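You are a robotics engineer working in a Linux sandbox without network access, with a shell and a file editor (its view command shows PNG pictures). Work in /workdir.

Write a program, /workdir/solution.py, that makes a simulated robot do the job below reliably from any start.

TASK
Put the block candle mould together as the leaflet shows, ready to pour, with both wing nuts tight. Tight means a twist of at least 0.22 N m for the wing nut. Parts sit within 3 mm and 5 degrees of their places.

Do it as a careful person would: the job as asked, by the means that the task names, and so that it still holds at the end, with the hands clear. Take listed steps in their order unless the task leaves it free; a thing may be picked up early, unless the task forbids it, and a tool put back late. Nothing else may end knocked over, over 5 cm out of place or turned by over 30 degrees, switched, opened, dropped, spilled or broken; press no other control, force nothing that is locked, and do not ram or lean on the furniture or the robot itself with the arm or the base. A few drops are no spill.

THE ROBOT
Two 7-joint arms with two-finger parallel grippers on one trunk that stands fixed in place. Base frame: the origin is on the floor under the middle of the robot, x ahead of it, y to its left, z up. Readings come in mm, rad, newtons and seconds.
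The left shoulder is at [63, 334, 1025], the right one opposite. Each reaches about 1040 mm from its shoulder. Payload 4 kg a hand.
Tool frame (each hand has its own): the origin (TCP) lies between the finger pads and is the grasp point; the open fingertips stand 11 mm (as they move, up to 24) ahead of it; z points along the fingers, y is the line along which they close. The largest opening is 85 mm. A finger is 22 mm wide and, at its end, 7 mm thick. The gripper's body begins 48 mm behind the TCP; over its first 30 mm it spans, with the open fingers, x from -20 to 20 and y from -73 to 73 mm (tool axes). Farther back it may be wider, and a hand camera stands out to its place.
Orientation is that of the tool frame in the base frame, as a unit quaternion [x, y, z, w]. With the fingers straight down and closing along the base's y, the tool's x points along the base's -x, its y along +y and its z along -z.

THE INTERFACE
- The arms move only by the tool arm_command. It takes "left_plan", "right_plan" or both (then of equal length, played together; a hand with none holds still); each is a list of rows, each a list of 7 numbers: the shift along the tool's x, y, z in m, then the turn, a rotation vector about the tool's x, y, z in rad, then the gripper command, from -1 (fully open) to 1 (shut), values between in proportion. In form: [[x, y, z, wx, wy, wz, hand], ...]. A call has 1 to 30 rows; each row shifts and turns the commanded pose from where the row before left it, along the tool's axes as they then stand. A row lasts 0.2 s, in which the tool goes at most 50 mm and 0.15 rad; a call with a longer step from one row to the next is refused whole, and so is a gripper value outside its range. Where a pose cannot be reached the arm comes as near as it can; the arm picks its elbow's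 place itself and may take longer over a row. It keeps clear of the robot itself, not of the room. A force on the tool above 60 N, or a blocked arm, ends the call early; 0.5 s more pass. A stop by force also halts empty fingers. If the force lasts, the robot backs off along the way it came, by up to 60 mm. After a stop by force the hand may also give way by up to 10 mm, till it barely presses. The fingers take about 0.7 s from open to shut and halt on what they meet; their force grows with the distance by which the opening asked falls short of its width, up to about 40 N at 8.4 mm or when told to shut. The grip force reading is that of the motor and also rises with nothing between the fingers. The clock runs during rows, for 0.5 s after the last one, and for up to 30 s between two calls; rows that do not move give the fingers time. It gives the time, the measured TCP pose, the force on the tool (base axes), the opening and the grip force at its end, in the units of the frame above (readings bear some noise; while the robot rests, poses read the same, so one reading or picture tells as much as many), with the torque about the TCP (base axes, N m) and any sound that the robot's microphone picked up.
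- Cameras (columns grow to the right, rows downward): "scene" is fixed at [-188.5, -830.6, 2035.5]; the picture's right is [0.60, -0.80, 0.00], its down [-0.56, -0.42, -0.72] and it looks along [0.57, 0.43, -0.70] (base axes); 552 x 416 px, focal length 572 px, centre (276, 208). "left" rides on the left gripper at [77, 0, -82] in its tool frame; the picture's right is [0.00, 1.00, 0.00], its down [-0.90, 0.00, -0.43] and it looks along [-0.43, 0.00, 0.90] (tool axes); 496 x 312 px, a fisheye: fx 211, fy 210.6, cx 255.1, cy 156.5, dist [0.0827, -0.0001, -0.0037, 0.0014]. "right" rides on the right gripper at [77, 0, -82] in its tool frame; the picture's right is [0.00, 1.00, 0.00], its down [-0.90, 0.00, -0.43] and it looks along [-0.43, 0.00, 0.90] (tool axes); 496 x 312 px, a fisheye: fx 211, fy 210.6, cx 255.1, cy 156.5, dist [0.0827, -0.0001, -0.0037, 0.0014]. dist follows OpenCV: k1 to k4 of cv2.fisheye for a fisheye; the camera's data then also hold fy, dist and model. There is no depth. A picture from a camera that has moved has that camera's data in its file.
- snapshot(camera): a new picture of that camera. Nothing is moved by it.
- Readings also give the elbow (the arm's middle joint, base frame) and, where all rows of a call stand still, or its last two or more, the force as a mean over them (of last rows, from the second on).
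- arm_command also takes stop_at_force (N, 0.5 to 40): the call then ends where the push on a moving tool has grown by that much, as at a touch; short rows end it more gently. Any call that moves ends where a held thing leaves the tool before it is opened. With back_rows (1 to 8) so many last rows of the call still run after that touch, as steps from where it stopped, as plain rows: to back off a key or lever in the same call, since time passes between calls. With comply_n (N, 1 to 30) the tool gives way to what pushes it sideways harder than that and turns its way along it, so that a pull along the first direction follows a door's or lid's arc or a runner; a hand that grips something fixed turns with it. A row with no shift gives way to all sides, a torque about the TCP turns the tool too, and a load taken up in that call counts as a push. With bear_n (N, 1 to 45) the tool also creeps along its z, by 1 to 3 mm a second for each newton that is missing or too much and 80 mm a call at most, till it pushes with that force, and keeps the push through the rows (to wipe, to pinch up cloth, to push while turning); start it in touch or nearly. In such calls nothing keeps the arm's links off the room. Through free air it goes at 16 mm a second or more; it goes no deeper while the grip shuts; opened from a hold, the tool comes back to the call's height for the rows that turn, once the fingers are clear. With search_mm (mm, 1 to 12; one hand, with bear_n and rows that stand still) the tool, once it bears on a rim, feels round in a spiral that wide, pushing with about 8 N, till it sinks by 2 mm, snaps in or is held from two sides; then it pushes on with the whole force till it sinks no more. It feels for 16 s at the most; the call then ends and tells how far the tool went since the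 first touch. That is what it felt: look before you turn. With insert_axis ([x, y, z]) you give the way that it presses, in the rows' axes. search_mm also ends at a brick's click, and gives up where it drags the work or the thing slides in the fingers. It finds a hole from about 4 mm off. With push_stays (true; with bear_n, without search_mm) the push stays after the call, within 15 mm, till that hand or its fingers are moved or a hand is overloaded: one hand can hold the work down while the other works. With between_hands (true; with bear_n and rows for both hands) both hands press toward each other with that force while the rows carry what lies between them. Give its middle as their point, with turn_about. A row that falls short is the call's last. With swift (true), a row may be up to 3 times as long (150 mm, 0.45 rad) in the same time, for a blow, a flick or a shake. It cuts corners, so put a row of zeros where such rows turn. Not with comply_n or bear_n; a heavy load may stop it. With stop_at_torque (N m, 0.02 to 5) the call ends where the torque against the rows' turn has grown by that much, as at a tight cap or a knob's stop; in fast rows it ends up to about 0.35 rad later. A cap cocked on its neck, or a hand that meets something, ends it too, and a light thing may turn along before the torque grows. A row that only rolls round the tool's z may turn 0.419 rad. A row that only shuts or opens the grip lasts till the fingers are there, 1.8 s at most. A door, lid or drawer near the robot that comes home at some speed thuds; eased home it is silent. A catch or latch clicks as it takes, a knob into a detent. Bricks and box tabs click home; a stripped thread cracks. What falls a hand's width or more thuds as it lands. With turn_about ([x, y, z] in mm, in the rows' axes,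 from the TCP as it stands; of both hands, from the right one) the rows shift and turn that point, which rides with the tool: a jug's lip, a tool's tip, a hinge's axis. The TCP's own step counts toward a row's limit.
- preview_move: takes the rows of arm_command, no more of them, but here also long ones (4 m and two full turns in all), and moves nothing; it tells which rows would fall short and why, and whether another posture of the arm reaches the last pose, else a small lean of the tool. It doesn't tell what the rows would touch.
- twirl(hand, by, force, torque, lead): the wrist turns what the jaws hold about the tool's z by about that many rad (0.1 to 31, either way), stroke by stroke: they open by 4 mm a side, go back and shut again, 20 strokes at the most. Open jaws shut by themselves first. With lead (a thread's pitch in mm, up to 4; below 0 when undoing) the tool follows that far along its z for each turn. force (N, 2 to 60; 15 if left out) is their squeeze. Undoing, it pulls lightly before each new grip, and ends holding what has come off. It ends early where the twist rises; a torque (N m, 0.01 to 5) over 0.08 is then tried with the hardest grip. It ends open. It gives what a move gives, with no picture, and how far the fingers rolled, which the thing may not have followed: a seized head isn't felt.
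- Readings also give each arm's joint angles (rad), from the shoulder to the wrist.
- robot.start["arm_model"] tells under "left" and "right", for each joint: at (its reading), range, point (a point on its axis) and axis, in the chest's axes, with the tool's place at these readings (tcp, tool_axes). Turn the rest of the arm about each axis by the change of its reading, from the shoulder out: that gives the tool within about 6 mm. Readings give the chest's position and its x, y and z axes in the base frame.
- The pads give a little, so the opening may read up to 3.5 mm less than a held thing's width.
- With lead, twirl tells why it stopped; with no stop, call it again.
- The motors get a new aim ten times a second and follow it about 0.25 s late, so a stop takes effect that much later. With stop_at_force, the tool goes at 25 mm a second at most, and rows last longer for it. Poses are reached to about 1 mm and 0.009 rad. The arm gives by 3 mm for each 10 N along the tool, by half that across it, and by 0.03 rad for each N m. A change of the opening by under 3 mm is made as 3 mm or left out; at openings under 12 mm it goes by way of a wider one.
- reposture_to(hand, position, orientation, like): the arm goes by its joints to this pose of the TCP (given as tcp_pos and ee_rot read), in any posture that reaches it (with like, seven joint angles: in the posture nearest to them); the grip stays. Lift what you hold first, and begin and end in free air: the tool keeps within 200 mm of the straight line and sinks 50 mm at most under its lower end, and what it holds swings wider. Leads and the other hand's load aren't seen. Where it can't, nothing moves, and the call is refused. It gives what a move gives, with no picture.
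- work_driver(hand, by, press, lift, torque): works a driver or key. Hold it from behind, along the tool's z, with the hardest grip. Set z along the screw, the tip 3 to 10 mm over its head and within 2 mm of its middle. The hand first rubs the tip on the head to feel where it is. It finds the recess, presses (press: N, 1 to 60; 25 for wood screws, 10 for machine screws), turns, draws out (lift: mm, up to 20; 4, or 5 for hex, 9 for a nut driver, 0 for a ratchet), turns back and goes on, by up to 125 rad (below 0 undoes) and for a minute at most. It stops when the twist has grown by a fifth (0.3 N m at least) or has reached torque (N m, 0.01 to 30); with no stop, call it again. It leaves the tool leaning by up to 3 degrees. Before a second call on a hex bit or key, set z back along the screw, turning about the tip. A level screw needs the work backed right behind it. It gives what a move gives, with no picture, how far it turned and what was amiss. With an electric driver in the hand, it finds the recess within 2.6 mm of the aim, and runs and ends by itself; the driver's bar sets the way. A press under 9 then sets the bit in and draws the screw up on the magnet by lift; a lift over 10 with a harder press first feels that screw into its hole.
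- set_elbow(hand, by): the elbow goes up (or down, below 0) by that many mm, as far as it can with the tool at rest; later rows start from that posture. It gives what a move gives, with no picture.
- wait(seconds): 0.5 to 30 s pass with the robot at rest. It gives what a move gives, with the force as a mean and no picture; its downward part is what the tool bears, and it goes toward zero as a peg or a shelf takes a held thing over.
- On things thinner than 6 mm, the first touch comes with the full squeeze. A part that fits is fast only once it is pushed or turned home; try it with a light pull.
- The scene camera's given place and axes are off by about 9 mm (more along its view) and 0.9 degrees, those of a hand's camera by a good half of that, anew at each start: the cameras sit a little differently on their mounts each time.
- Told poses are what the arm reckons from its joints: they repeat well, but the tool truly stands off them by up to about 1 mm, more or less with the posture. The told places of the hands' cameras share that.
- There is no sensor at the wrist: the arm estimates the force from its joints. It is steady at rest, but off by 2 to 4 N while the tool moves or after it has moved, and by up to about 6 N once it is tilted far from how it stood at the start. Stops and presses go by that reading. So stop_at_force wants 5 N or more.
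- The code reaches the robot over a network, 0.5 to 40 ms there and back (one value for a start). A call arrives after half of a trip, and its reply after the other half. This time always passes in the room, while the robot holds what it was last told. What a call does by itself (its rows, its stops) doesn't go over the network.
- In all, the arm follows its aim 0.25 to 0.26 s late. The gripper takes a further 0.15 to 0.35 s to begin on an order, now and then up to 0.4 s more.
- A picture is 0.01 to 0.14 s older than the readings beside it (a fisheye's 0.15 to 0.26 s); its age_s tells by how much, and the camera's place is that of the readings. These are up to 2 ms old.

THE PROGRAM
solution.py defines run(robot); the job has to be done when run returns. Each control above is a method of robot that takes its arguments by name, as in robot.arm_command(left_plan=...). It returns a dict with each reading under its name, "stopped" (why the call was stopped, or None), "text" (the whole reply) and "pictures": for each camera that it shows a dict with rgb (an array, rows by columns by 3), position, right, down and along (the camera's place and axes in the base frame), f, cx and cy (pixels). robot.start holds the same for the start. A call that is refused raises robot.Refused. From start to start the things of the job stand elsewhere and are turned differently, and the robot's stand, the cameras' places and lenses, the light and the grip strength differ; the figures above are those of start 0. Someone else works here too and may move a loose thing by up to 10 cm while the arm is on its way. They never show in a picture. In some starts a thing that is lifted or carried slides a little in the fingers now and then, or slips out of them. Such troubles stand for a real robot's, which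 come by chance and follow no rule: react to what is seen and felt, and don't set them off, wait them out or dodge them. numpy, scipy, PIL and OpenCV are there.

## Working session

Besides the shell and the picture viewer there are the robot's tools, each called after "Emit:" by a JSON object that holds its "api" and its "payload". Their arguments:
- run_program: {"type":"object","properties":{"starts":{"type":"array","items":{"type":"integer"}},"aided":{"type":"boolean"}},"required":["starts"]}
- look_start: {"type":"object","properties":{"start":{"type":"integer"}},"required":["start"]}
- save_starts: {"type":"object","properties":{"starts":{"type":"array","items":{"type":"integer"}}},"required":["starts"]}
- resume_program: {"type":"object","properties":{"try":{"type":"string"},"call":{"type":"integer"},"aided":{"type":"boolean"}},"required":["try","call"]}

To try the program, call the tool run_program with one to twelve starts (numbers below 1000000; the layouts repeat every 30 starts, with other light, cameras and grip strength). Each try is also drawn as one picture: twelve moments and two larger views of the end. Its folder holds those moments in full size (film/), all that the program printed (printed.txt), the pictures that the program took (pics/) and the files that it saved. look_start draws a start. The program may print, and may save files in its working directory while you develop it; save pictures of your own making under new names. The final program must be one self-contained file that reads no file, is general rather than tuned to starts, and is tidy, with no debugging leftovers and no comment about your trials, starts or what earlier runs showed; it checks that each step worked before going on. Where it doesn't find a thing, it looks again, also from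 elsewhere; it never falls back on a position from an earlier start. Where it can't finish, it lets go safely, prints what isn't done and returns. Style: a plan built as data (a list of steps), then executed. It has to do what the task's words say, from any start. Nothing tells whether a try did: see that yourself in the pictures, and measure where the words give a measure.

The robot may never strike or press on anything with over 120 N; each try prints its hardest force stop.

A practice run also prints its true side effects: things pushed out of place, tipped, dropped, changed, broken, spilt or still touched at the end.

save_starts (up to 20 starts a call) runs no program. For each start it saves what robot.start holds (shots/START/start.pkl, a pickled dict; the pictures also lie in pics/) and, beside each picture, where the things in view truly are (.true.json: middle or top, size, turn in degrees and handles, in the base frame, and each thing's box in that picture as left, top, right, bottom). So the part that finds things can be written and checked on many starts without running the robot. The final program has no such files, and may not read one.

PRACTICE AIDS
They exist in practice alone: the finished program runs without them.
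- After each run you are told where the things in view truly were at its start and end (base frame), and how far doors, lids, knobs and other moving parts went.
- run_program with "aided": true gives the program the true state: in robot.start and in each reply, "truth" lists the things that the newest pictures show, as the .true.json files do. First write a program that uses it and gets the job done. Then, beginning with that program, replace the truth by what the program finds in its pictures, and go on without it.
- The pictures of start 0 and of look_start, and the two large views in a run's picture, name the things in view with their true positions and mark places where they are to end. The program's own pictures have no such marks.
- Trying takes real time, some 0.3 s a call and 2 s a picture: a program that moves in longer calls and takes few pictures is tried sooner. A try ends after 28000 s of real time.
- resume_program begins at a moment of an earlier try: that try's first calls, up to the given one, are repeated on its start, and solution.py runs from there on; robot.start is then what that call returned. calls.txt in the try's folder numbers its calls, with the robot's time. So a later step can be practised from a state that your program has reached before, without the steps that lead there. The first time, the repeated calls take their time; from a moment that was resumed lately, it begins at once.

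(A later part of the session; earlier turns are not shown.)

```bash
cd /workdir && wc -l src/*.py && cat src/a_geometry.py src/b_shapes.py
```

```text
  119 src/a_geometry.py
  220 src/b_shapes.py
  430 src/c_vision.py
  142 src/d_arm.py
  154 src/e_grips.py
  523 src/f_job.py
 1588 total
"""Put the block candle mould together with the right arm and its hand camera.

Lengths are in mm, angles in degrees, and poses are 4 x 4 matrices.  Every part is
described by a model of its edges and solids.  The models are fitted to the pictures,
both where the parts stand and while they are held, and they also decide which grip
has room.  PLAN, at the end of the file, lists the steps in the leaflet's order.
"""
from contextlib import suppress
from dataclasses import dataclass, replace
from itertools import product
from typing import Callable, Optional

import cv2
import numpy as np
from scipy.spatial.transform import Rotation

TABLE = 900.0


class Trouble(Exception):
    """A step can't be finished."""


class Slipped(Trouble):
    """The part is no longer in the fingers."""


class Blocked(Trouble):
    """A move didn't get through."""


# ---------------------------------------------------------------------- geometry

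def frame(x=0.0, y=0.0, z=0.0, yaw=0.0):
    return twist([x, y, z, 0, 0, yaw])


def twist(six):
    """Pose from a shift and a rotation vector; also takes a list of these."""
    six = np.asarray(six, float)
    pose = np.zeros(six.shape[:-1] + (4, 4))
    pose[..., :3, :3] = Rotation.from_rotvec(six[..., 3:], degrees=True).as_matrix()
    pose[..., :3, 3] = six[..., :3]
    pose[..., 3, 3] = 1
    return pose


def difference(start, end):
    """Shift and rotation vector that lead from one pose to another, in the first one's axes."""
    step = np.linalg.inv(start) @ end
    return np.r_[step[:3, 3], Rotation.from_matrix(step[:3, :3]).as_rotvec(degrees=True)]


def apply(pose, points):
    return np.asarray(points, float) @ np.swapaxes(pose[..., :3, :3], -1, -2) + pose[..., None, :3, 3]


def offset(one, other):
    return np.linalg.norm((one - other)[:3, 3])


def raised(pose, height):
    return frame(z=height) @ pose


def heading(pose):
    return np.degrees(np.arctan2(pose[1, 0], pose[0, 0]))


def tilt(pose):
    return np.degrees(np.arccos(np.clip(pose[2, 2], -1, 1)))


def straightened(pose, point):
    """The pose turned upright about one of its own points."""
    lean = np.cross(pose[:3, 2], (0, 0, 1))
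    turn = twist([0, 0, 0, *tilt(pose) * lean / (np.linalg.norm(lean) + 1e-12)])
    centre = frame(*apply(pose, [point])[0])
    return centre @ turn @ np.linalg.inv(centre) @ pose


def wrapped(angle, period=360):
    return (angle + period / 2) % period - period / 2


def pointing(yaw, lean):
    """Tool with its fingers down, leaning towards the direction yaw, its camera on that side."""
    return frame(yaw=yaw) @ twist([0, 0, 0, 0, -lean, 0]) @ np.diag([1.0, -1.0, -1.0, 1.0])


def box(x0, x1, y0, y1, z0, z1):
    return np.sort(np.array([[x0, y0, z0], [x1, y1, z1]], float), axis=0)


def skin(boxes, spacing):
    """Points on the faces of some boxes."""
    points = []
    for low, high in boxes:
        axes = [np.linspace(a, b, int(np.ceil((b - a) / spacing)) + 1) for a, b in zip(low, high)]
        grid = np.stack(np.meshgrid(*axes), -1).reshape(-1, 3)
        points.append(grid[((grid == low) | (grid == high)).any(1)])
    return np.vstack(points)


def distance(points, boxes, limit=20):
    """Least distance between any of the points and any of the boxes, up to a limit."""
    points = points[((points > boxes.min((0, 1)) - limit) & (points < boxes.max((0, 1)) + limit)).all(1)]
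    outside = np.maximum(boxes[:, :1] - points, points - boxes[:, 1:]).clip(0)
    return np.sqrt((outside ** 2).sum(2).min(initial=limit ** 2))


def screened(points, eye, boxes):
    """Which of the points are hidden from the eye by the boxes."""
    ray = eye - points
    ray[np.abs(ray) < 1e-9] = 1e-9
    a, b = (boxes[:, :1] + 0.15 - points) / ray, (boxes[:, 1:] - 0.15 - points) / ray
    enter, leave = np.minimum(a, b).max(2), np.maximum(a, b).min(2)
    return ((leave > enter.clip(0)) & (enter < 1)).any(0)


# ------------------------------------------------------------------------ shapes
# An edge is a set of rows (x, y, z, and the edge's direction there).  A shape's origin
# is at its foot, and its x runs along the line of the two rods when it is in place.

ROD = 58.0       # from the middle of the base to each rod
POUR = 13.3      # from the middle of the bridge to the hole for the funnel
ROUND = 1        # the period of a round shape


def line(*corners, spacing=3.0):
    rows = []
    for a, b in zip(np.array(corners[:-1], float), np.array(corners[1:], float)):
        length = np.linalg.norm(b - a)
        count = int(np.clip(round(length / spacing), 1, 24))
        along = 0.06 + 0.88 * (np.arange(count)[:, None] + 0.5) / count
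        rows.append(np.hstack([a + (b - a) * along, np.tile((b - a) / length, (count, 1))]))
    return np.vstack(rows)


def oblong(x, y, z, spacing=3.0):
    return line((x, y, z), (-x, y, z), (-x, -y, z), (x, -y, z), (x, y, z), spacing=spacing)


def bracket(x, y, z):
    return line((0, y, z), (x, y, z), (x, -y, z), (0, -y, z))


def circle(x, radius, z):
    angle = np.linspace(0, 2 * np.pi, int(np.clip(3 * radius, 8, 40)), endpoint=False)
    cos, sin, zero = np.cos(angle), np.sin(angle), 0 * angle
    return np.stack([x + radius * cos, radius * sin, z + zero, -sin, cos, zero], 1)


def walls(x, y, wall, z0, z1, x0=None):
    """The four walls of a ring, or the three of a half that begins at x0."""
    start = -x if x0 is None else x0
    ends = [box(k * x, k * (x - wall), -y, y, z0, z1) for k in ((1, -1) if x0 is None else (1,))]
    return ends + [box(start, x, k * y, k * (y - wall), z0, z1) for k in (1, -1)]


def column(x, radius, z0, z1):
    wide, narrow = 0.92 * radius, 0.39 * radius
    return [box(x - wide, x + wide, -narrow, narrow, z0, z1), box(x - narrow, x + narrow, -wide, wide, z0, z1),
            box(x - 0.7 * radius, x + 0.7 * radius, -0.7 * radius, 0.7 * radius, z0, z1)]


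def red(r, g, b):
    return (r - np.maximum(g, b)) / (r + 25)


def blue(r, g, b):
    return (b - r) / (b + 25)


def yellow(r, g, b):
    return (np.minimum(r, g) - b - 0.7 * np.abs(r - g)) / (g + 25)


def purple(r, g, b):
    return (np.minimum(r, b) - g) / (b + 25)


def wood(r, g, b):
    return (r - b) / (r + 60)


def pale(r, g, b):
    return np.sqrt(np.minimum(np.minimum(r, g), b) / 255)


def dark(r, g, b):
    return 1 - r / 255


@dataclass
class Shape:
    edges: list              # sharp edges
    solids: list             # boxes that fill it
    paint: Callable          # how strongly a pixel has its colour
    inside: list             # points that show this colour from above ...
    outside: list            # ... and points beside them that don't
    contrast: float          # least difference in paint between the two
    period: float = 180      # it looks the same after this turn
    posts: tuple = ()        # upright cones (x, foot, its radius, top, its radius) that show an outline
    cell: float = 1.5        # step of the search for it
    coloured: Optional[int] = None      # how many of the solids have its colour, if not all

    def __post_init__(self):
        self.edges, self.inside, self.outside = (np.vstack(rows) for rows in (self.edges, self.inside, self.outside))
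        self.solids = np.array(self.solids)
        self.middle = (self.solids.min((0, 1)) + self.solids.max((0, 1))) / 2

    def filling(self, count, chance):
        """Points all through the coloured solids."""
        low, high = self.solids[:self.coloured].transpose(1, 0, 2)
        chosen = chance.choice(len(low), count, p=(high - low).prod(1) / (high - low).prod(1).sum())
        return chance.uniform(low[chosen], high[chosen])

    def shift(self, one, other):
        """The farthest that any of it moves between two poses."""
        return np.linalg.norm(apply(one - other, self.edges[:, :3]), axis=1).max()

    def outline(self, eye):
        """The sharp edges, and the sides of the posts as they are seen from the eye."""
        rows = [self.edges]
        for x, foot, lower, top, upper in self.posts:
            touch = (lower + (upper - lower) * (eye[2] - foot) / (top - foot)) / np.hypot(eye[1], eye[0] - x)
            for sign in (1, -1) * int(abs(touch) < 1):
                angle = np.arctan2(eye[1], eye[0] - x) + sign * np.arccos(touch)
                ends = [(x + r * np.cos(angle), r * np.sin(angle), z) for z, r in ((foot, lower), (top, upper))]
                rows.append(line(*ends, spacing=4))
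        return np.vstack(rows)

    def joined(self, other, pose, landmark):
        """This shape with another fixed on it; a landmark is the colour pattern by which both are found."""
        corners = apply(pose, [list(product(*solid.T)) for solid in other.solids])
        edges = np.hstack([apply(pose, other.edges[:, :3]), other.edges[:, 3:] @ pose[:3, :3].T])
        both = replace(self, edges=[self.edges, edges],
                       solids=[*self.solids, *np.stack([corners.min(1), corners.max(1)], 1)])
        if landmark:
            both.paint, both.contrast = other.paint, other.contrast / 2
            both.inside, both.outside = apply(pose, other.inside[:, :3]), apply(pose, other.outside[:, :3])
        return both


def base_shape():
    rods = (-ROD, ROD)
    return Shape(
        edges=[oblong(85, 55, 15.5, 7), oblong(18.2, 13.2, 32), oblong(19.7, 14.7, 29.6), oblong(19.7, 14.7, 16),
               oblong(4.75, 4.75, 32), *(circle(x, 6, 110) for x in rods)],
        solids=[box(-85, 85, -55, 55, 0, 15.5), box(-19.7, 19.7, -14.7, 14.7, 0, 29.6),
                box(-18.2, 18.2, -13.2, 13.2, 0, 32),
                *(b for x in rods for b in column(x, 6, 0, 110) + column(x, 3, 110, 133))],
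        posts=[p for x in rods for p in ((x, 16, 6, 110, 6), (x, 110, 3, 132, 3))],
        paint=pale, contrast=0.15,
        inside=[oblong(16, 11, 32, 6), *(circle(x, 1.5, 132) for x in rods)],
        outside=[oblong(25, 20, 32, 8), *(circle(x, 9, 132)[::3] for x in rods)])


def seal_shape():
    return Shape(edges=[oblong(32, 27, 0), oblong(32, 27, 11.6), oblong(29.2, 24.2, 11.6),
                        oblong(20.5, 15.5, 0), oblong(20.5, 15.5, 4)],
                 solids=walls(32, 27, 2.8, 0, 11.6) + walls(32, 27, 11.5, 0, 4), paint=red, contrast=0.15,
                 inside=[oblong(29, 24, 8, 6), oblong(24, 19, 8, 8)],
                 outside=[oblong(37, 32, 8, 7), oblong(15, 10, 8, 6)])


def half_shape():
    edges, solids, foot = [bracket(20.2, 15.2, 0), bracket(20.2, 15.2, 90)], [], 0
    for x, y, top in ((28.5, 23.5, 27.2), (26, 21, 61), (23, 18, 89.5)):
        edges += [bracket(x, y, foot), bracket(x, y, top)]
        edges += [line((a, k * b, foot), (a, k * b, top), spacing=6)
                  for a, b in ((x, y), (0, y), (0, 15.2)) for k in (1, -1)]
        solids += walls(x, y, y - 15.2, 0, top, x0=0)
        foot = top + 0.9
    return Shape(edges, solids, paint=pale, contrast=0.1, period=360, cell=1.0,
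                 inside=[bracket(21.6, 16.6, 90)], outside=[bracket(17.6, 12.6, 90), bracket(25.6, 20.6, 90)[::2]])


def band_shape(x, y, paint):
    return Shape(edges=[oblong(x - k, y - k, z) for k in (0, 4) for z in (0, 14)], solids=walls(x, y, 4, 0, 14),
                 paint=paint, contrast=0.12, inside=[oblong(x - 2, y - 2, 13, 5)],
                 outside=[oblong(x + 6, y + 6, 13, 8), oblong(x - 11, y - 11, 13, 8)])


def bridge_shape():
    return Shape(
        edges=[oblong(72, 12, 10, 4), oblong(72, 12, 0, 6), circle(-ROD, 3.6, 10), circle(ROD, 3.6, 10),
               circle(0, 1.85, 10), circle(POUR, 4.5, 10)],
        solids=[box(-72, 72, -12, 12, 0, 10)], paint=dark, contrast=0.15, period=360,
        inside=[oblong(68, 8, 10, 8)], outside=[oblong(78, 18, 10, 8)])


def nut_shape():
    wing = ((5.5, 10), (13, 21), (16, 21), (18, 18), (17.5, 13), (7, 3))
    return Shape(
        edges=[circle(0, 6.8, 10), circle(0, 3, 10), circle(0, 7, 0),
               *(line(*((k * x, y, z) for x, z in wing)) for k in (1, -1) for y in (1.5, -1.5))],
        solids=column(0, 7, 0, 10) + [box(k * a, k * b, -1.5, 1.5, z0, z1) for k in (1, -1)
                                      for a, b, z0, z1 in ((7, 10, 6, 12), (10, 13, 9, 16.5), (13, 16.5, 12.5, 20.5))],
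        posts=[(0, 0, 7, 10, 7)], paint=yellow, contrast=0.04, cell=1.0,
        inside=[circle(0, 5.5, 9), *(line((k * 8, 0, 10), (k * 17, 0, 18), spacing=1.5) for k in (1, -1))],
        outside=[circle(0, 12, 9)[np.abs(circle(0, 12, 9)[:, 1]) > 6]])


def pin_shape():
    return Shape(edges=[circle(0, 5.3, 112.5), circle(0, 5.5, 97), circle(0, 1.5, 0), circle(0, 1.6, 0)],
                 solids=column(0, 5.5, 97, 112.5) + column(0, 1.4, 0.5, 97),
                 posts=[(0, 97, 5.5, 112, 5.5), (0, 0, 1.5, 97, 1.5)],
                 paint=yellow, contrast=0.08, period=ROUND, cell=1.0, coloured=3,
                 inside=[circle(0, 3.5, 110), circle(0, 3.5, 102)], outside=[circle(0, 12, 106)])


def funnel_shape():
    return Shape(edges=[circle(0, 22, 67), circle(0, 22, 57), circle(0, 6, 15), circle(0, 4, 0)],
                 solids=column(0, 22, 57, 67) + column(0, 13, 46, 57) + column(0, 4, 0, 46),
                 posts=[(0, 0, 4, 35, 4), (0, 35, 4, 57, 22), (0, 57, 22, 67, 22)],
                 paint=purple, contrast=0.1, period=ROUND,
                 inside=[circle(0, 19, 66), circle(0, 10, 66)], outside=[circle(0, 26, 66)])


def leaflet_shape():
    def across(x, z):
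        return x, 0.51 * z, z
    return Shape(edges=[line(across(-210, 130), across(-210, 2), across(210, 2), across(210, 130), spacing=10)],
                 solids=[box(-210, 210, 0.51 * z + 5, 190, z, z + 10) for z in range(0, 270, 10)],
                 paint=pale, contrast=0.1, period=360, cell=3.0,
                 inside=[line(across(-204, 60), across(-204, 8), across(204, 8), across(204, 60), spacing=25)],
                 outside=[line((-220, 30, 60), (-220, -10, 8), (220, -10, 8), (220, 30, 60), spacing=25)])



def rack_shape():
    return Shape(edges=[oblong(100, 100, 8, 10), oblong(95, 20, 44, 10) + (0, 70, 0, 0, 0, 0)],
                 solids=[box(-100, 100, -100, 100, 0, 7.5), box(-95, 95, 50, 90, 0, 43.5),
                         *(box(x - 3, x + 3, -90, -50, 0, 15.5) for x in (-40, 40))],
                 paint=wood, contrast=0.06, period=360, cell=3.0,
                 inside=[line((94, 40, 8), (94, -94, 8), (-94, -94, 8), (-94, 40, 8), spacing=20)],
                 outside=[line((107, 40, 8), (107, -107, 8), (-107, -107, 8), (-107, 40, 8), spacing=20)])
```

```bash
cd /workdir && cat src/c_vision.py
```

```text
# ------------------------------------------------------------------------ vision

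CAMERA = frame(77, 0, -82) @ twist([0, 0, 0, 0, -25.5, 0]) @ frame(yaw=90)
CAMERA_PLAY = (6, 6, 6, 0.6, 0.6, 0.6)
ARM_PLAY = 0.35
UPRIGHT = (10, 10, 0, 0, 0, 10)
LEVELS = (0, 8, 16)  # heights of the flat things on which a part may come to stand
NUDGES = twist([(x, y, 0, 0, 0, turn) for x, y, turn in product(range(-3, 4), range(-3, 4), range(-6, 7, 2))])
CONFIRMED = 0.42     # least share of a part's edges that must show where its model has them ...
SURE = 0.5           # ... and that share where nothing was known of its pose


def fingertip(opening):
    """How far the fingertips stand ahead of the TCP."""
    return np.sqrt(57.5 ** 2 - (opening / 2 - 5.7) ** 2) - 33


def finger_boxes(opening):
    half, tip = opening / 2, fingertip(opening)
    rows = ((11, half, half + 7, tip - 38, tip), (11, half + 7, half + 13.5, tip - 44, tip - 6),
            (19.5, half + 1, half + 33, tip - 50, tip - 44), (19.5, half - 5, half + 33, tip - 57, tip - 50),
            (19.5, 0.55 * half + 3, half + 38, -58, tip - 57), (19.5, 0, 22, -58, -49), (19.5, 0, 71, -92, -58))
    return np.array([box(-x, x, k * y0, k * y1, z0, z1) for x, y0, y1, z0, z1 in rows for k in (1, -1)])


@dataclass(frozen=True)
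class Slide:
    """A way in which a held part may have moved between the pads."""
    play: tuple              # left to the fit, as in Vision.fit
    sinkings: tuple = (0,)   # mm, and ...
    rolls: tuple = (0,)      # ... degrees about the tool's x ...
    pitches: tuple = (0,)    # ... and y, that are tried first
    credit: float = 1        # how readily it is believed


FIRM = Slide((1, 0.7, 0.5, 0.03, 0.03, 0.1))
SUNK = Slide((1, 0.7, 1, 0.03, 0.3, 0.1), np.arange(-5, 9.1, 0.5), credit=0.9)
TURNED = Slide((1.5, 0.7, 1.5, 0.3, 2, 0.5), range(-5, 10), pitches=range(-16, 17), credit=0.75)
SWUNG = Slide((0.7, 0.5, 1, 1, 1, 0.1), rolls=np.arange(-2, 2.1, 0.5), pitches=np.arange(-4, 4.1, 0.5))


@dataclass(eq=False)
class Part:
    name: str
    shape: Shape
    grips: tuple = ()
    slides: tuple = ()                     # the first may happen at any time, the others on the way
    level: float = 0                       # height over the table at which it is kept
    lift: float = 5                        # how far it must go straight up when it is taken
    soft: bool = False
    stands: bool = True                    # it can stand on its own foot ...
    reversible: bool = False               # ... and is the same upside down
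    pose: Optional[np.ndarray] = None      # in the base frame; in the tool frame while it is held
    held: bool = False

    def __post_init__(self):
        self.free_shape = self.shape

    def leans(self):
        return self.pose is not None and tilt(self.pose) > 1

    def middle(self, pose):
        """The pivot, for Vision.fit, at the part's middle that has the axes of the base frame."""
        return np.linalg.inv(pose) @ frame(*apply(pose, [self.shape.middle])[0])

    def gripped(self, grip):
        """Its shape in a grip: a soft part shrinks along the line on which the fingers close."""
        if not self.soft:
            return self.shape
        axis = int(grip.yaws[0] == 0)
        scale = np.ones(6)
        scale[axis] = grip.width / np.ptp(self.shape.solids[..., axis])
        return replace(self.shape, edges=self.shape.edges * scale, solids=self.shape.solids * scale[:3])


class View:
    """A picture of the hand camera, with the tool's pose and opening when it was taken."""

    def __init__(self, picture, tool, opening):
        self.lens = {key: picture[key] for key in ("f", "fy", "cx", "cy", "dist")}
        self.image = np.asarray(picture["rgb"], np.float32)
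        self.tool, self.fingers = tool, finger_boxes(opening)
        smooth = blurred(self.image, 0.7)
        across, down = (cv2.Sobel(smooth, -1, k, 1 - k, scale=1 / 8) for k in (1, 0))
        self.slopes = np.dstack([(across * across).sum(2), 2 * (across * down).sum(2), (down * down).sum(2)])

    def project(self, points):
        """Pixels of points that are given in the camera's frame."""
        lens, radius = self.lens, np.hypot(points[..., 0], points[..., 1]) + 1e-9
        angle = np.arctan2(radius, points[..., 2]).clip(0, 1.5)
        bent = angle * np.polyval([*lens["dist"][::-1], 1], angle * angle) / radius
        return np.stack([lens["cx"] + lens["f"] * bent * points[..., 0],
                         lens["cy"] + lens["fy"] * bent * points[..., 1]], -1)

    def covers(self, pixels):
        middle = np.array([self.lens["cx"], self.lens["cy"]])
        return ((pixels > 3) & (pixels < np.array(self.image.shape[1::-1]) - 4)).all(-1) & (
            np.linalg.norm(pixels - middle, axis=-1) < 1.05 * self.lens["f"])

    def normals(self, points, directions):
        along = self.project(points + 0.1 * directions) - self.project(points)
        length = np.linalg.norm(along, axis=-1, keepdims=True) + 1e-12
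        return along[..., ::-1] * (-1, 1) / length, length[..., 0] * 10

    def nearest_edges(self, pixels, normals, span):
        """Offset along each normal to the likeliest edge within span pixels, and its strength."""
        steps = np.arange(-span - 1, span + 1.01, 0.25)
        probes = pixels[:, None] + steps[:, None] * normals[:, None]
        profile = sum(sample(self.image, probes + k * normals[:, None, ::-1] * (-1, 1), cv2.INTER_CUBIC)
                      for k in (-1, 0, 1)) / 3
        slope, steps = np.linalg.norm(profile[:, 4:] - profile[:, :-4], axis=2), steps[3:-3]
        before, here, after = slope[:, :-2], slope[:, 1:-1], slope[:, 2:]
        merit = np.sqrt(here) * (here >= before) * (here >= after) * np.exp(-(steps / span) ** 2)
        best = np.arange(len(pixels)), merit.argmax(1)
        bend = np.minimum(before[best] - 2 * here[best] + after[best], -1e-6)
        offset = steps[best[1]] + np.clip(0.125 * (before[best] - after[best]) / bend, -0.2, 0.2)
        return offset, here[best] * (merit[best] > 0)


def blurred(image, radius):
    return cv2.GaussianBlur(np.float32(image), (0, 0), radius)


def sample(image, pixels, mode=cv2.INTER_LINEAR):
    return cv2.remap(image, pixels.astype(np.float32), None, mode, borderMode=cv2.BORDER_REPLICATE)


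class Vision:
    """Finds parts in views, and learns how the camera truly sits on the hand."""

    def __init__(self, parts):
        self.parts, self.mount, self.chance = parts, CAMERA, np.random.default_rng(0)

    def standing(self, but=None):
        return [part for part in self.parts if part is not but and part.pose is not None and not part.held]

    def room(self, points, but=None):
        """Least distance from some points to the parts that stand about."""
        return min((distance(apply(np.linalg.inv(part.pose), points), part.shape.solids)
                    for part in self.standing(but)), default=np.inf)

    def is_free(self, part, pose):
        return self.room(apply(pose, part.shape.solids.mean(1)), but=part) > 0

    def from_camera(self, view, part, pose):
        return np.linalg.inv(self.mount if part.held else view.tool @ self.mount) @ pose

    def pixels(self, view, part, pose, points):
        return view.project(apply(self.from_camera(view, part, pose), points[:, :3]))

    def in_sight(self, view, part, pose, points):
        """Which of a part's points are hidden by neither the fingers nor any part."""
        seen = self.from_camera(view, part, pose)
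        points = apply(seen, points[:, :3])
        clear = view.covers(view.project(points))
        screens = [(np.linalg.inv(self.mount), view.fingers), (seen, part.shape.solids)]
        screens += [(self.from_camera(view, other, other.pose), other.shape.solids)
                    for other in self.parts if other is not part and other.pose is not None]
        for place, solids in screens:
            back = np.linalg.inv(place)
            clear[clear] = ~screened(apply(back, points[clear]), back[:3, 3], solids)
        return clear

    def visible_edges(self, view, part, pose):
        """Points on the edges that show in a view, with the edges' normals in the picture."""
        seen = self.from_camera(view, part, pose)
        edges = part.shape.outline(np.linalg.inv(seen)[:3, 3])
        normals, stretch = view.normals(apply(seen, edges[:, :3]), edges[:, 3:] @ seen[:3, :3].T)
        keep = self.in_sight(view, part, pose, edges) & (stretch > 0.1)
        return edges[keep, :3], normals[keep]

    def painted(self, view, part):
        """How strongly each pixel has the part's colour.  Brass is told from other yellow things by their places."""
        colour = part.shape.paint(*view.image.transpose(2, 0, 1)).clip(0)
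        for other in self.standing(part):
            if other.shape.paint is part.shape.paint is yellow:
                rim = np.vstack([other.shape.outside[:, :3] - (0, 0, depth) for depth in (0, 14)])
                cv2.fillConvexPoly(colour, cv2.convexHull(np.int32(self.pixels(view, other, other.pose, rim))), 0)
        return colour

    def plan_map(self, part, views, grid, height):
        """The part's colour as the views show it on a level plane; a view counts most where it looks straight down."""
        points = np.dstack([grid, np.full(grid.shape[:2], height)])
        total, weights = 0, 0
        for view in views:
            camera = view.tool @ self.mount
            seen = apply(np.linalg.inv(camera), points)
            pixels = view.project(seen)
            weight = view.covers(pixels) * ((camera[2, 3] - height) / np.linalg.norm(seen, axis=2)) ** 4
            total, weights = total + weight * sample(self.painted(view, part), pixels), weights + weight
        return np.float32(total / np.where(weights > 0.01, weights, np.nan))

    def guesses(self, part, views, area, level, count=6):
        """Free upright poses within an area (x0, x1, y0, y1) at which the part's colour pattern shows best."""
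        shape, cell = part.shape, part.shape.cell
        marks = np.vstack([shape.inside, shape.outside])[:, :3]
        signs = np.r_[[1 / len(shape.inside)] * len(shape.inside), [-1 / len(shape.outside)] * len(shape.outside)]
        radius = np.hypot(*marks.T[:2]).max()
        rim, apart = int(radius / cell) + 2, int(max(5, radius / cell / 6))
        rows, columns = int((area[1] - area[0]) / cell), int((area[3] - area[2]) / cell)
        grid = (np.dstack(np.mgrid[-rim:rows + rim, -rim:columns + rim]) * cell + (area[0], area[2]))
        heights = np.round(marks[:, 2] / 4) * 4
        maps = {z: self.plan_map(part, views, grid, TABLE + level + z) for z in set(heights)}
        best, best_yaw = np.full((rows, columns), -1, np.float32), np.zeros((rows, columns))
        for yaw in np.arange(0, shape.period, min(8, np.degrees(1.5 * cell / radius))):
            score = np.zeros_like(best)
            shifts = np.round(apply(frame(yaw=yaw), marks)[:, :2] / cell).astype(int) + rim
            for (i, j), z, sign in zip(shifts, heights, signs):
                score = cv2.scaleAdd(maps[z][i:i + rows, j:j + columns], sign, score)
            best_yaw[score > best] = yaw
            best = np.fmax(best, score)
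        found = []
        while len(found) < count and best.max() > 0.7 * shape.contrast:
            i, j = np.unravel_index(best.argmax(), best.shape)
            pose = frame(area[0] + i * cell, area[2] + j * cell, TABLE + level, best_yaw[i, j])
            best[max(i - apart, 0):i + apart + 1, max(j - apart, 0):j + apart + 1] = -1
            if self.is_free(part, pose):
                found.append(pose)
        return found

    def sweep(self, part, views, pose, poses):
        """Of some poses near one, that which puts the part's edges on those in the pictures."""
        total = np.zeros(len(poses))
        for view in views:
            points, normals = self.visible_edges(view, part, pose)
            if len(points):
                slopes = sample(view.slopes, self.pixels(view, part, poses, points))
                x, y = normals.T
                strength = np.sqrt((slopes * np.stack([x * x, x * y, y * y], 1)).sum(2).clip(0))
                total += (strength / (strength + 12)).sum(1)
        return poses[total.argmax()] if total.any() else pose

    def fit(self, part, views, pose, play, spans=(2.5, 1.5, 1.5), prior=None, pivot=np.eye(4), calibrate=False):
        """Least-squares fit of the part's edges.  play tells how far the part may be expected to
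        have shifted and turned from the prior, at the pivot.  To calibrate, the camera's mount is fitted too."""
        prior = pose if prior is None else prior
        spread = np.r_[play, np.multiply(CAMERA_PLAY, calibrate), [ARM_PLAY * (len(views) > 1)] * 3 * len(views)]
        stiffness = 1 / np.maximum(spread, 1e-4) ** 2
        for span in spans:
            rows = [self.misfits(part, view, pose, span, pivot, k, len(views)) for k, view in enumerate(views)]
            slopes, errors, trust = (np.concatenate(column) for column in zip(*rows))
            drift = np.r_[difference(prior @ pivot, pose @ pivot), difference(CAMERA, self.mount) * calibrate,
                          np.zeros(3 * len(views))]
            step = np.zeros(len(spread))
            for _ in range(8):
                weight = 4 * trust / (1 + ((errors - slopes @ step) / (0.25 * span)) ** 2)
                step = np.linalg.solve(slopes.T @ (weight[:, None] * slopes) + np.diag(stiffness),
                                       slopes.T @ (weight * errors) - stiffness * drift)
            pose = pose @ pivot @ twist(step[:6]) @ np.linalg.inv(pivot)
            if calibrate:
                self.mount = self.mount @ twist(step[6:12])
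        return pose

    def misfits(self, part, view, pose, span, pivot=np.eye(4), index=0, count=1):
        """For each edge point: how its pixel moves with the unknowns, how far off it is, and its weight."""
        points, normals = self.visible_edges(view, part, pose)
        slopes = np.zeros((len(points), 12 + 3 * count))
        if not len(points):
            return slopes, np.zeros(0), np.zeros(0)
        seen = self.from_camera(view, part, pose)
        placed = apply(seen, points)
        pixels = view.project(placed)
        errors, strength = view.nearest_edges(pixels, normals, span)
        pull = np.stack([((view.project(placed + 0.01 * e) - pixels) * normals).sum(1) * 100 for e in np.eye(3)], 1)
        own, lever = pull @ (seen @ pivot)[:3, :3], apply(np.linalg.inv(pivot), points)
        slopes[:, :12] = np.hstack([own, np.radians(np.cross(lever, own)), -pull, np.radians(np.cross(pull, placed))])
        slopes[:, 12 + 3 * index:15 + 3 * index] = pull
        return slopes, errors, np.clip((strength - 4) / 20, 0, 1)

    def hits(self, part, views, pose):
        """For each visible edge point, how well the pictures confirm it."""
        rows = [self.misfits(part, view, pose, 1.5) for view in views]
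        return np.concatenate([(np.abs(errors) < 0.8) * np.minimum(2 * trust, 1) for _, errors, trust in rows])

    def match(self, part, views, pose):
        """Share of the part's visible edges that the pictures confirm; 0 if too few are visible."""
        hits = self.hits(part, views, pose)
        return hits.mean() if len(hits) >= 12 else 0.0

    def support(self, part, views, pose):
        """How many more of the part's edge points the pictures confirm than they would by chance."""
        return max((self.hits(part, views, pose) - 1 / 3).sum(), 0)

    def colour(self, part, views, pose):
        """Mean paint on the part less that beside it, as a multiple of the least that is expected."""
        means = []
        for marks in (part.shape.inside, part.shape.outside):
            values = []
            for view in views:
                pixels = self.pixels(view, part, pose, marks)
                values.extend(sample(self.painted(view, part), pixels[None])[0][view.covers(pixels)])
            means.append(np.mean(values) if values else 0.0)
        return (means[0] - means[1]) / part.shape.contrast

    def refined(self, part, views, pose):
        """A pose made exact, in the same stance, in the two views nearest to it; and how sure it is (0 if not at all)."""
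        views = sorted(views, key=lambda view: np.hypot(*(view.tool @ self.mount - pose)[:2, 3]))[:2]
        pivot = part.middle(pose)
        pose = self.sweep(part, views, pose, pose @ pivot @ NUDGES @ np.linalg.inv(pivot))
        pose = self.fit(part, views, pose, UPRIGHT, pivot=pivot)
        match, colour = self.match(part, views, pose), self.colour(part, views, pose) if tilt(pose) < 1 else 1
        return pose, match * colour * (match > CONFIRMED and colour > 0.7)

    def find(self, part, views, area):
        """Set the pose of a part that is as it was, or stands upright within an area; tell whether it was found."""
        level = part.level if part.pose is None else part.pose[2, 3] - TABLE
        poses = [] if part.leans() else self.guesses(part, views, area, level)
        poses += [] if part.pose is None else [part.pose]
        pose, merit = max((self.refined(part, views, pose) for pose in poses), key=lambda pair: pair[1],
                          default=(None, 0))
        if merit and not part.leans():
            turn = heading(pose) - (-90 if part.pose is None else heading(part.pose))
            pose = pose @ frame(yaw=wrapped(turn, part.shape.period) - turn)
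            if part.shape.period == 360:
                pose = max((pose @ frame(yaw=yaw) for yaw in (0, 90, 180, 270)),
                           key=lambda turned: self.match(part, views, turned))
        if merit:
            part.pose = pose
        return merit > 0


class Search:
    """The search, in some views, for a part that may lie in any stance."""

    def __init__(self, vision, part, views):
        self.vision, self.part, self.views = vision, part, views
        self.cameras = [np.linalg.inv(view.tool @ vision.mount) for view in views]
        self.colours, self.edges = zip(*(self.evidence(view) for view in views))
        filling = part.shape.filling(60, vision.chance)
        self.centre = frame(*(filling.min(0) + filling.max(0)) / 2)
        self.filling = filling - self.centre[:3, 3]
        self.outline = vision.chance.permutation(part.shape.outline((200, 0, 50)))[:80, :3] - self.centre[:3, 3]
        self.radius = np.sqrt((self.filling ** 2).sum(1).mean())

    def evidence(self, view):
        """How much each pixel stands out by the part's colour, and by lying on an edge; 0 where the fingers are."""
        free = np.float32(view.covers(np.dstack(np.indices(view.image.shape[:2])[::-1])))
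        for solid in view.fingers[:10]:
            corners = view.project(apply(np.linalg.inv(self.vision.mount), skin([solid], 20)))
            cv2.fillConvexPoly(free, cv2.convexHull(np.int32(corners)), 0)
        free, paint = cv2.erode(free, np.ones((5, 5))), self.vision.painted(view, self.part)
        excess = paint - blurred(paint * free, 25) / (blurred(free, 25) + 1e-3)
        edge = 1 - 12 / (12 + np.sqrt(view.slopes[..., 0] + view.slopes[..., 2]))
        colour = np.tanh(excess / max(2 * self.part.shape.contrast, 0.15) - 0.5)
        return colour * free, (edge - blurred(edge, 5)) * free

    def spots(self, area, count):
        """The free points over an area at which the views agree most on the part's colour."""
        grid = np.mgrid[area[0]:area[1]:4, area[2]:area[3]:4, TABLE + 5:TABLE + 150:5]
        points = grid.reshape(3, len(grid[0]), -1).transpose(1, 2, 0)
        scores = sum(np.sqrt(sample(blurred(colour.clip(0), 0.6 * self.radius), view.project(apply(camera, points))))
                     for view, camera, colour in zip(self.views, self.cameras, self.colours))
        found = []
        for _ in range(10 * count):
            point = points[np.unravel_index(scores.argmax(), scores.shape)]
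            taken = self.vision.room(point[None], but=self.part) < 3
            scores[np.linalg.norm(points - point, axis=2) < self.radius * (2 - taken) + 10] = 0
            found += [] if taken else [point]
            if len(found) == count:
                break
        return found

    def scores(self, poses, blur):
        """How well some poses of the part's centre fill the coloured pixels and lie on edges."""
        total = 0
        for view, camera, colour, edge in zip(self.views, self.cameras, self.colours, self.edges):
            seen = camera @ poses.reshape(-1, 4, 4)
            pixels = view.project(apply(seen, self.filling))
            spread = pixels - pixels.mean(1, keepdims=True)
            size = np.sqrt(np.linalg.det(spread.transpose(0, 2, 1) @ spread)) / len(self.filling)
            size *= (np.linalg.norm(seen[:, :3, 3], axis=1) / view.lens["f"] / self.radius) ** 2
            total += 3 * size * sample(blurred(colour, blur), pixels).mean(1)
            total += 2 * sample(blurred(edge, blur), view.project(apply(seen, self.outline))).mean(1)
        return total.reshape(poses.shape[:-2])

    def jitters(self, count, spread):
        return twist(np.vstack([np.zeros(6), self.vision.chance.normal(0, spread, (count, 6)) * (3, 3, 3, 8, 8, 8)]))

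    def stances(self, spot):
        """The likeliest poses of the centre near a spot: the best of many at random, all unlike, then bettered."""
        chance, period = self.vision.chance, self.part.shape.period
        turns = Rotation.from_quat(chance.normal(size=(6000, 4))).as_rotvec(degrees=True)
        poses = twist(np.hstack([chance.normal(spot, 0.2 * self.radius, (6000, 3)), turns]))
        scores, kept = self.scores(poses, 1.5), []
        for _ in range(16):
            kept.append(poses[scores.argmax()])
            along, _, up = (poses[:, :3, :3] * kept[-1][:3, :3]).sum(1).T
            scores[(up > 0.87) & ((period == ROUND) | ((along if period == 360 else abs(along)) > 0.8))] = -np.inf
        kept = np.array(kept)
        for spread, blur in ((1, 1.5), (0.7, 1.2), (0.5, 1), (0.35, 0.8), (0.2, 0.6)):
            poses = kept[:, None] @ self.jitters(200, spread)
            kept = poses[np.arange(len(kept)), self.scores(poses, blur).argmax(1)]
        return kept

    def fitted(self, centre):
        """The part's exact pose near one of its centre, and its merit."""
        vision, part, views, back = self.vision, self.part, self.views, np.linalg.inv(self.centre)
        pose = centre @ back
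        for spread in (0.5, 0.25):
            pose = vision.sweep(part, views, pose, pose @ self.centre @ self.jitters(400, spread) @ back)
        pose = vision.fit(part, views, pose, (5, 5, 5, 10, 10, 10), pivot=self.centre)
        score = max(self.scores(pose @ self.centre, 0.6), 0.3)
        return pose, score * vision.support(part, views, pose) * vision.is_free(part, pose)

    def rested(self, pose):
        """The pose in its plainest form: exactly upright if it nearly is, and not rolled if the part is round."""
        shape = self.part.shape
        if self.part.reversible and tilt(pose) > 90:
            pose = pose @ frame(*shape.middle) @ twist([0, 0, 0, 180, 0, 0]) @ frame(*-shape.middle)
        if shape.period == ROUND:
            pose = pose @ frame(yaw=np.degrees(np.arctan2(pose[2, 1], pose[2, 0])))
        upright = straightened(pose, shape.middle)
        upright[2, 3] = TABLE + min((self.part.level, *LEVELS), key=lambda z: abs(TABLE + z - upright[2, 3]))
        if shape.shift(pose, upright) < 4:
            return self.vision.fit(self.part, self.views, upright, UPRIGHT)
        return pose

    def find(self, area):
        """Set the pose of the part if it is within an area, and tell whether it was found."""
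        vision, part = self.vision, self.part
        starts = [pose for spot in self.spots(area, 2) for pose in self.stances(spot)]
        starts = sorted(starts, key=lambda pose: -self.scores(pose, 0.6))[:12]
        starts += [pose @ self.centre for pose in vision.guesses(part, self.views, area, part.level, 2)]
        pose, merit = max(map(self.fitted, starts), key=lambda pair: pair[1], default=(None, 0))
        if not merit or vision.match(part, self.views, pose) < SURE:
            return False
        part.pose = self.rested(pose)
        return True
```

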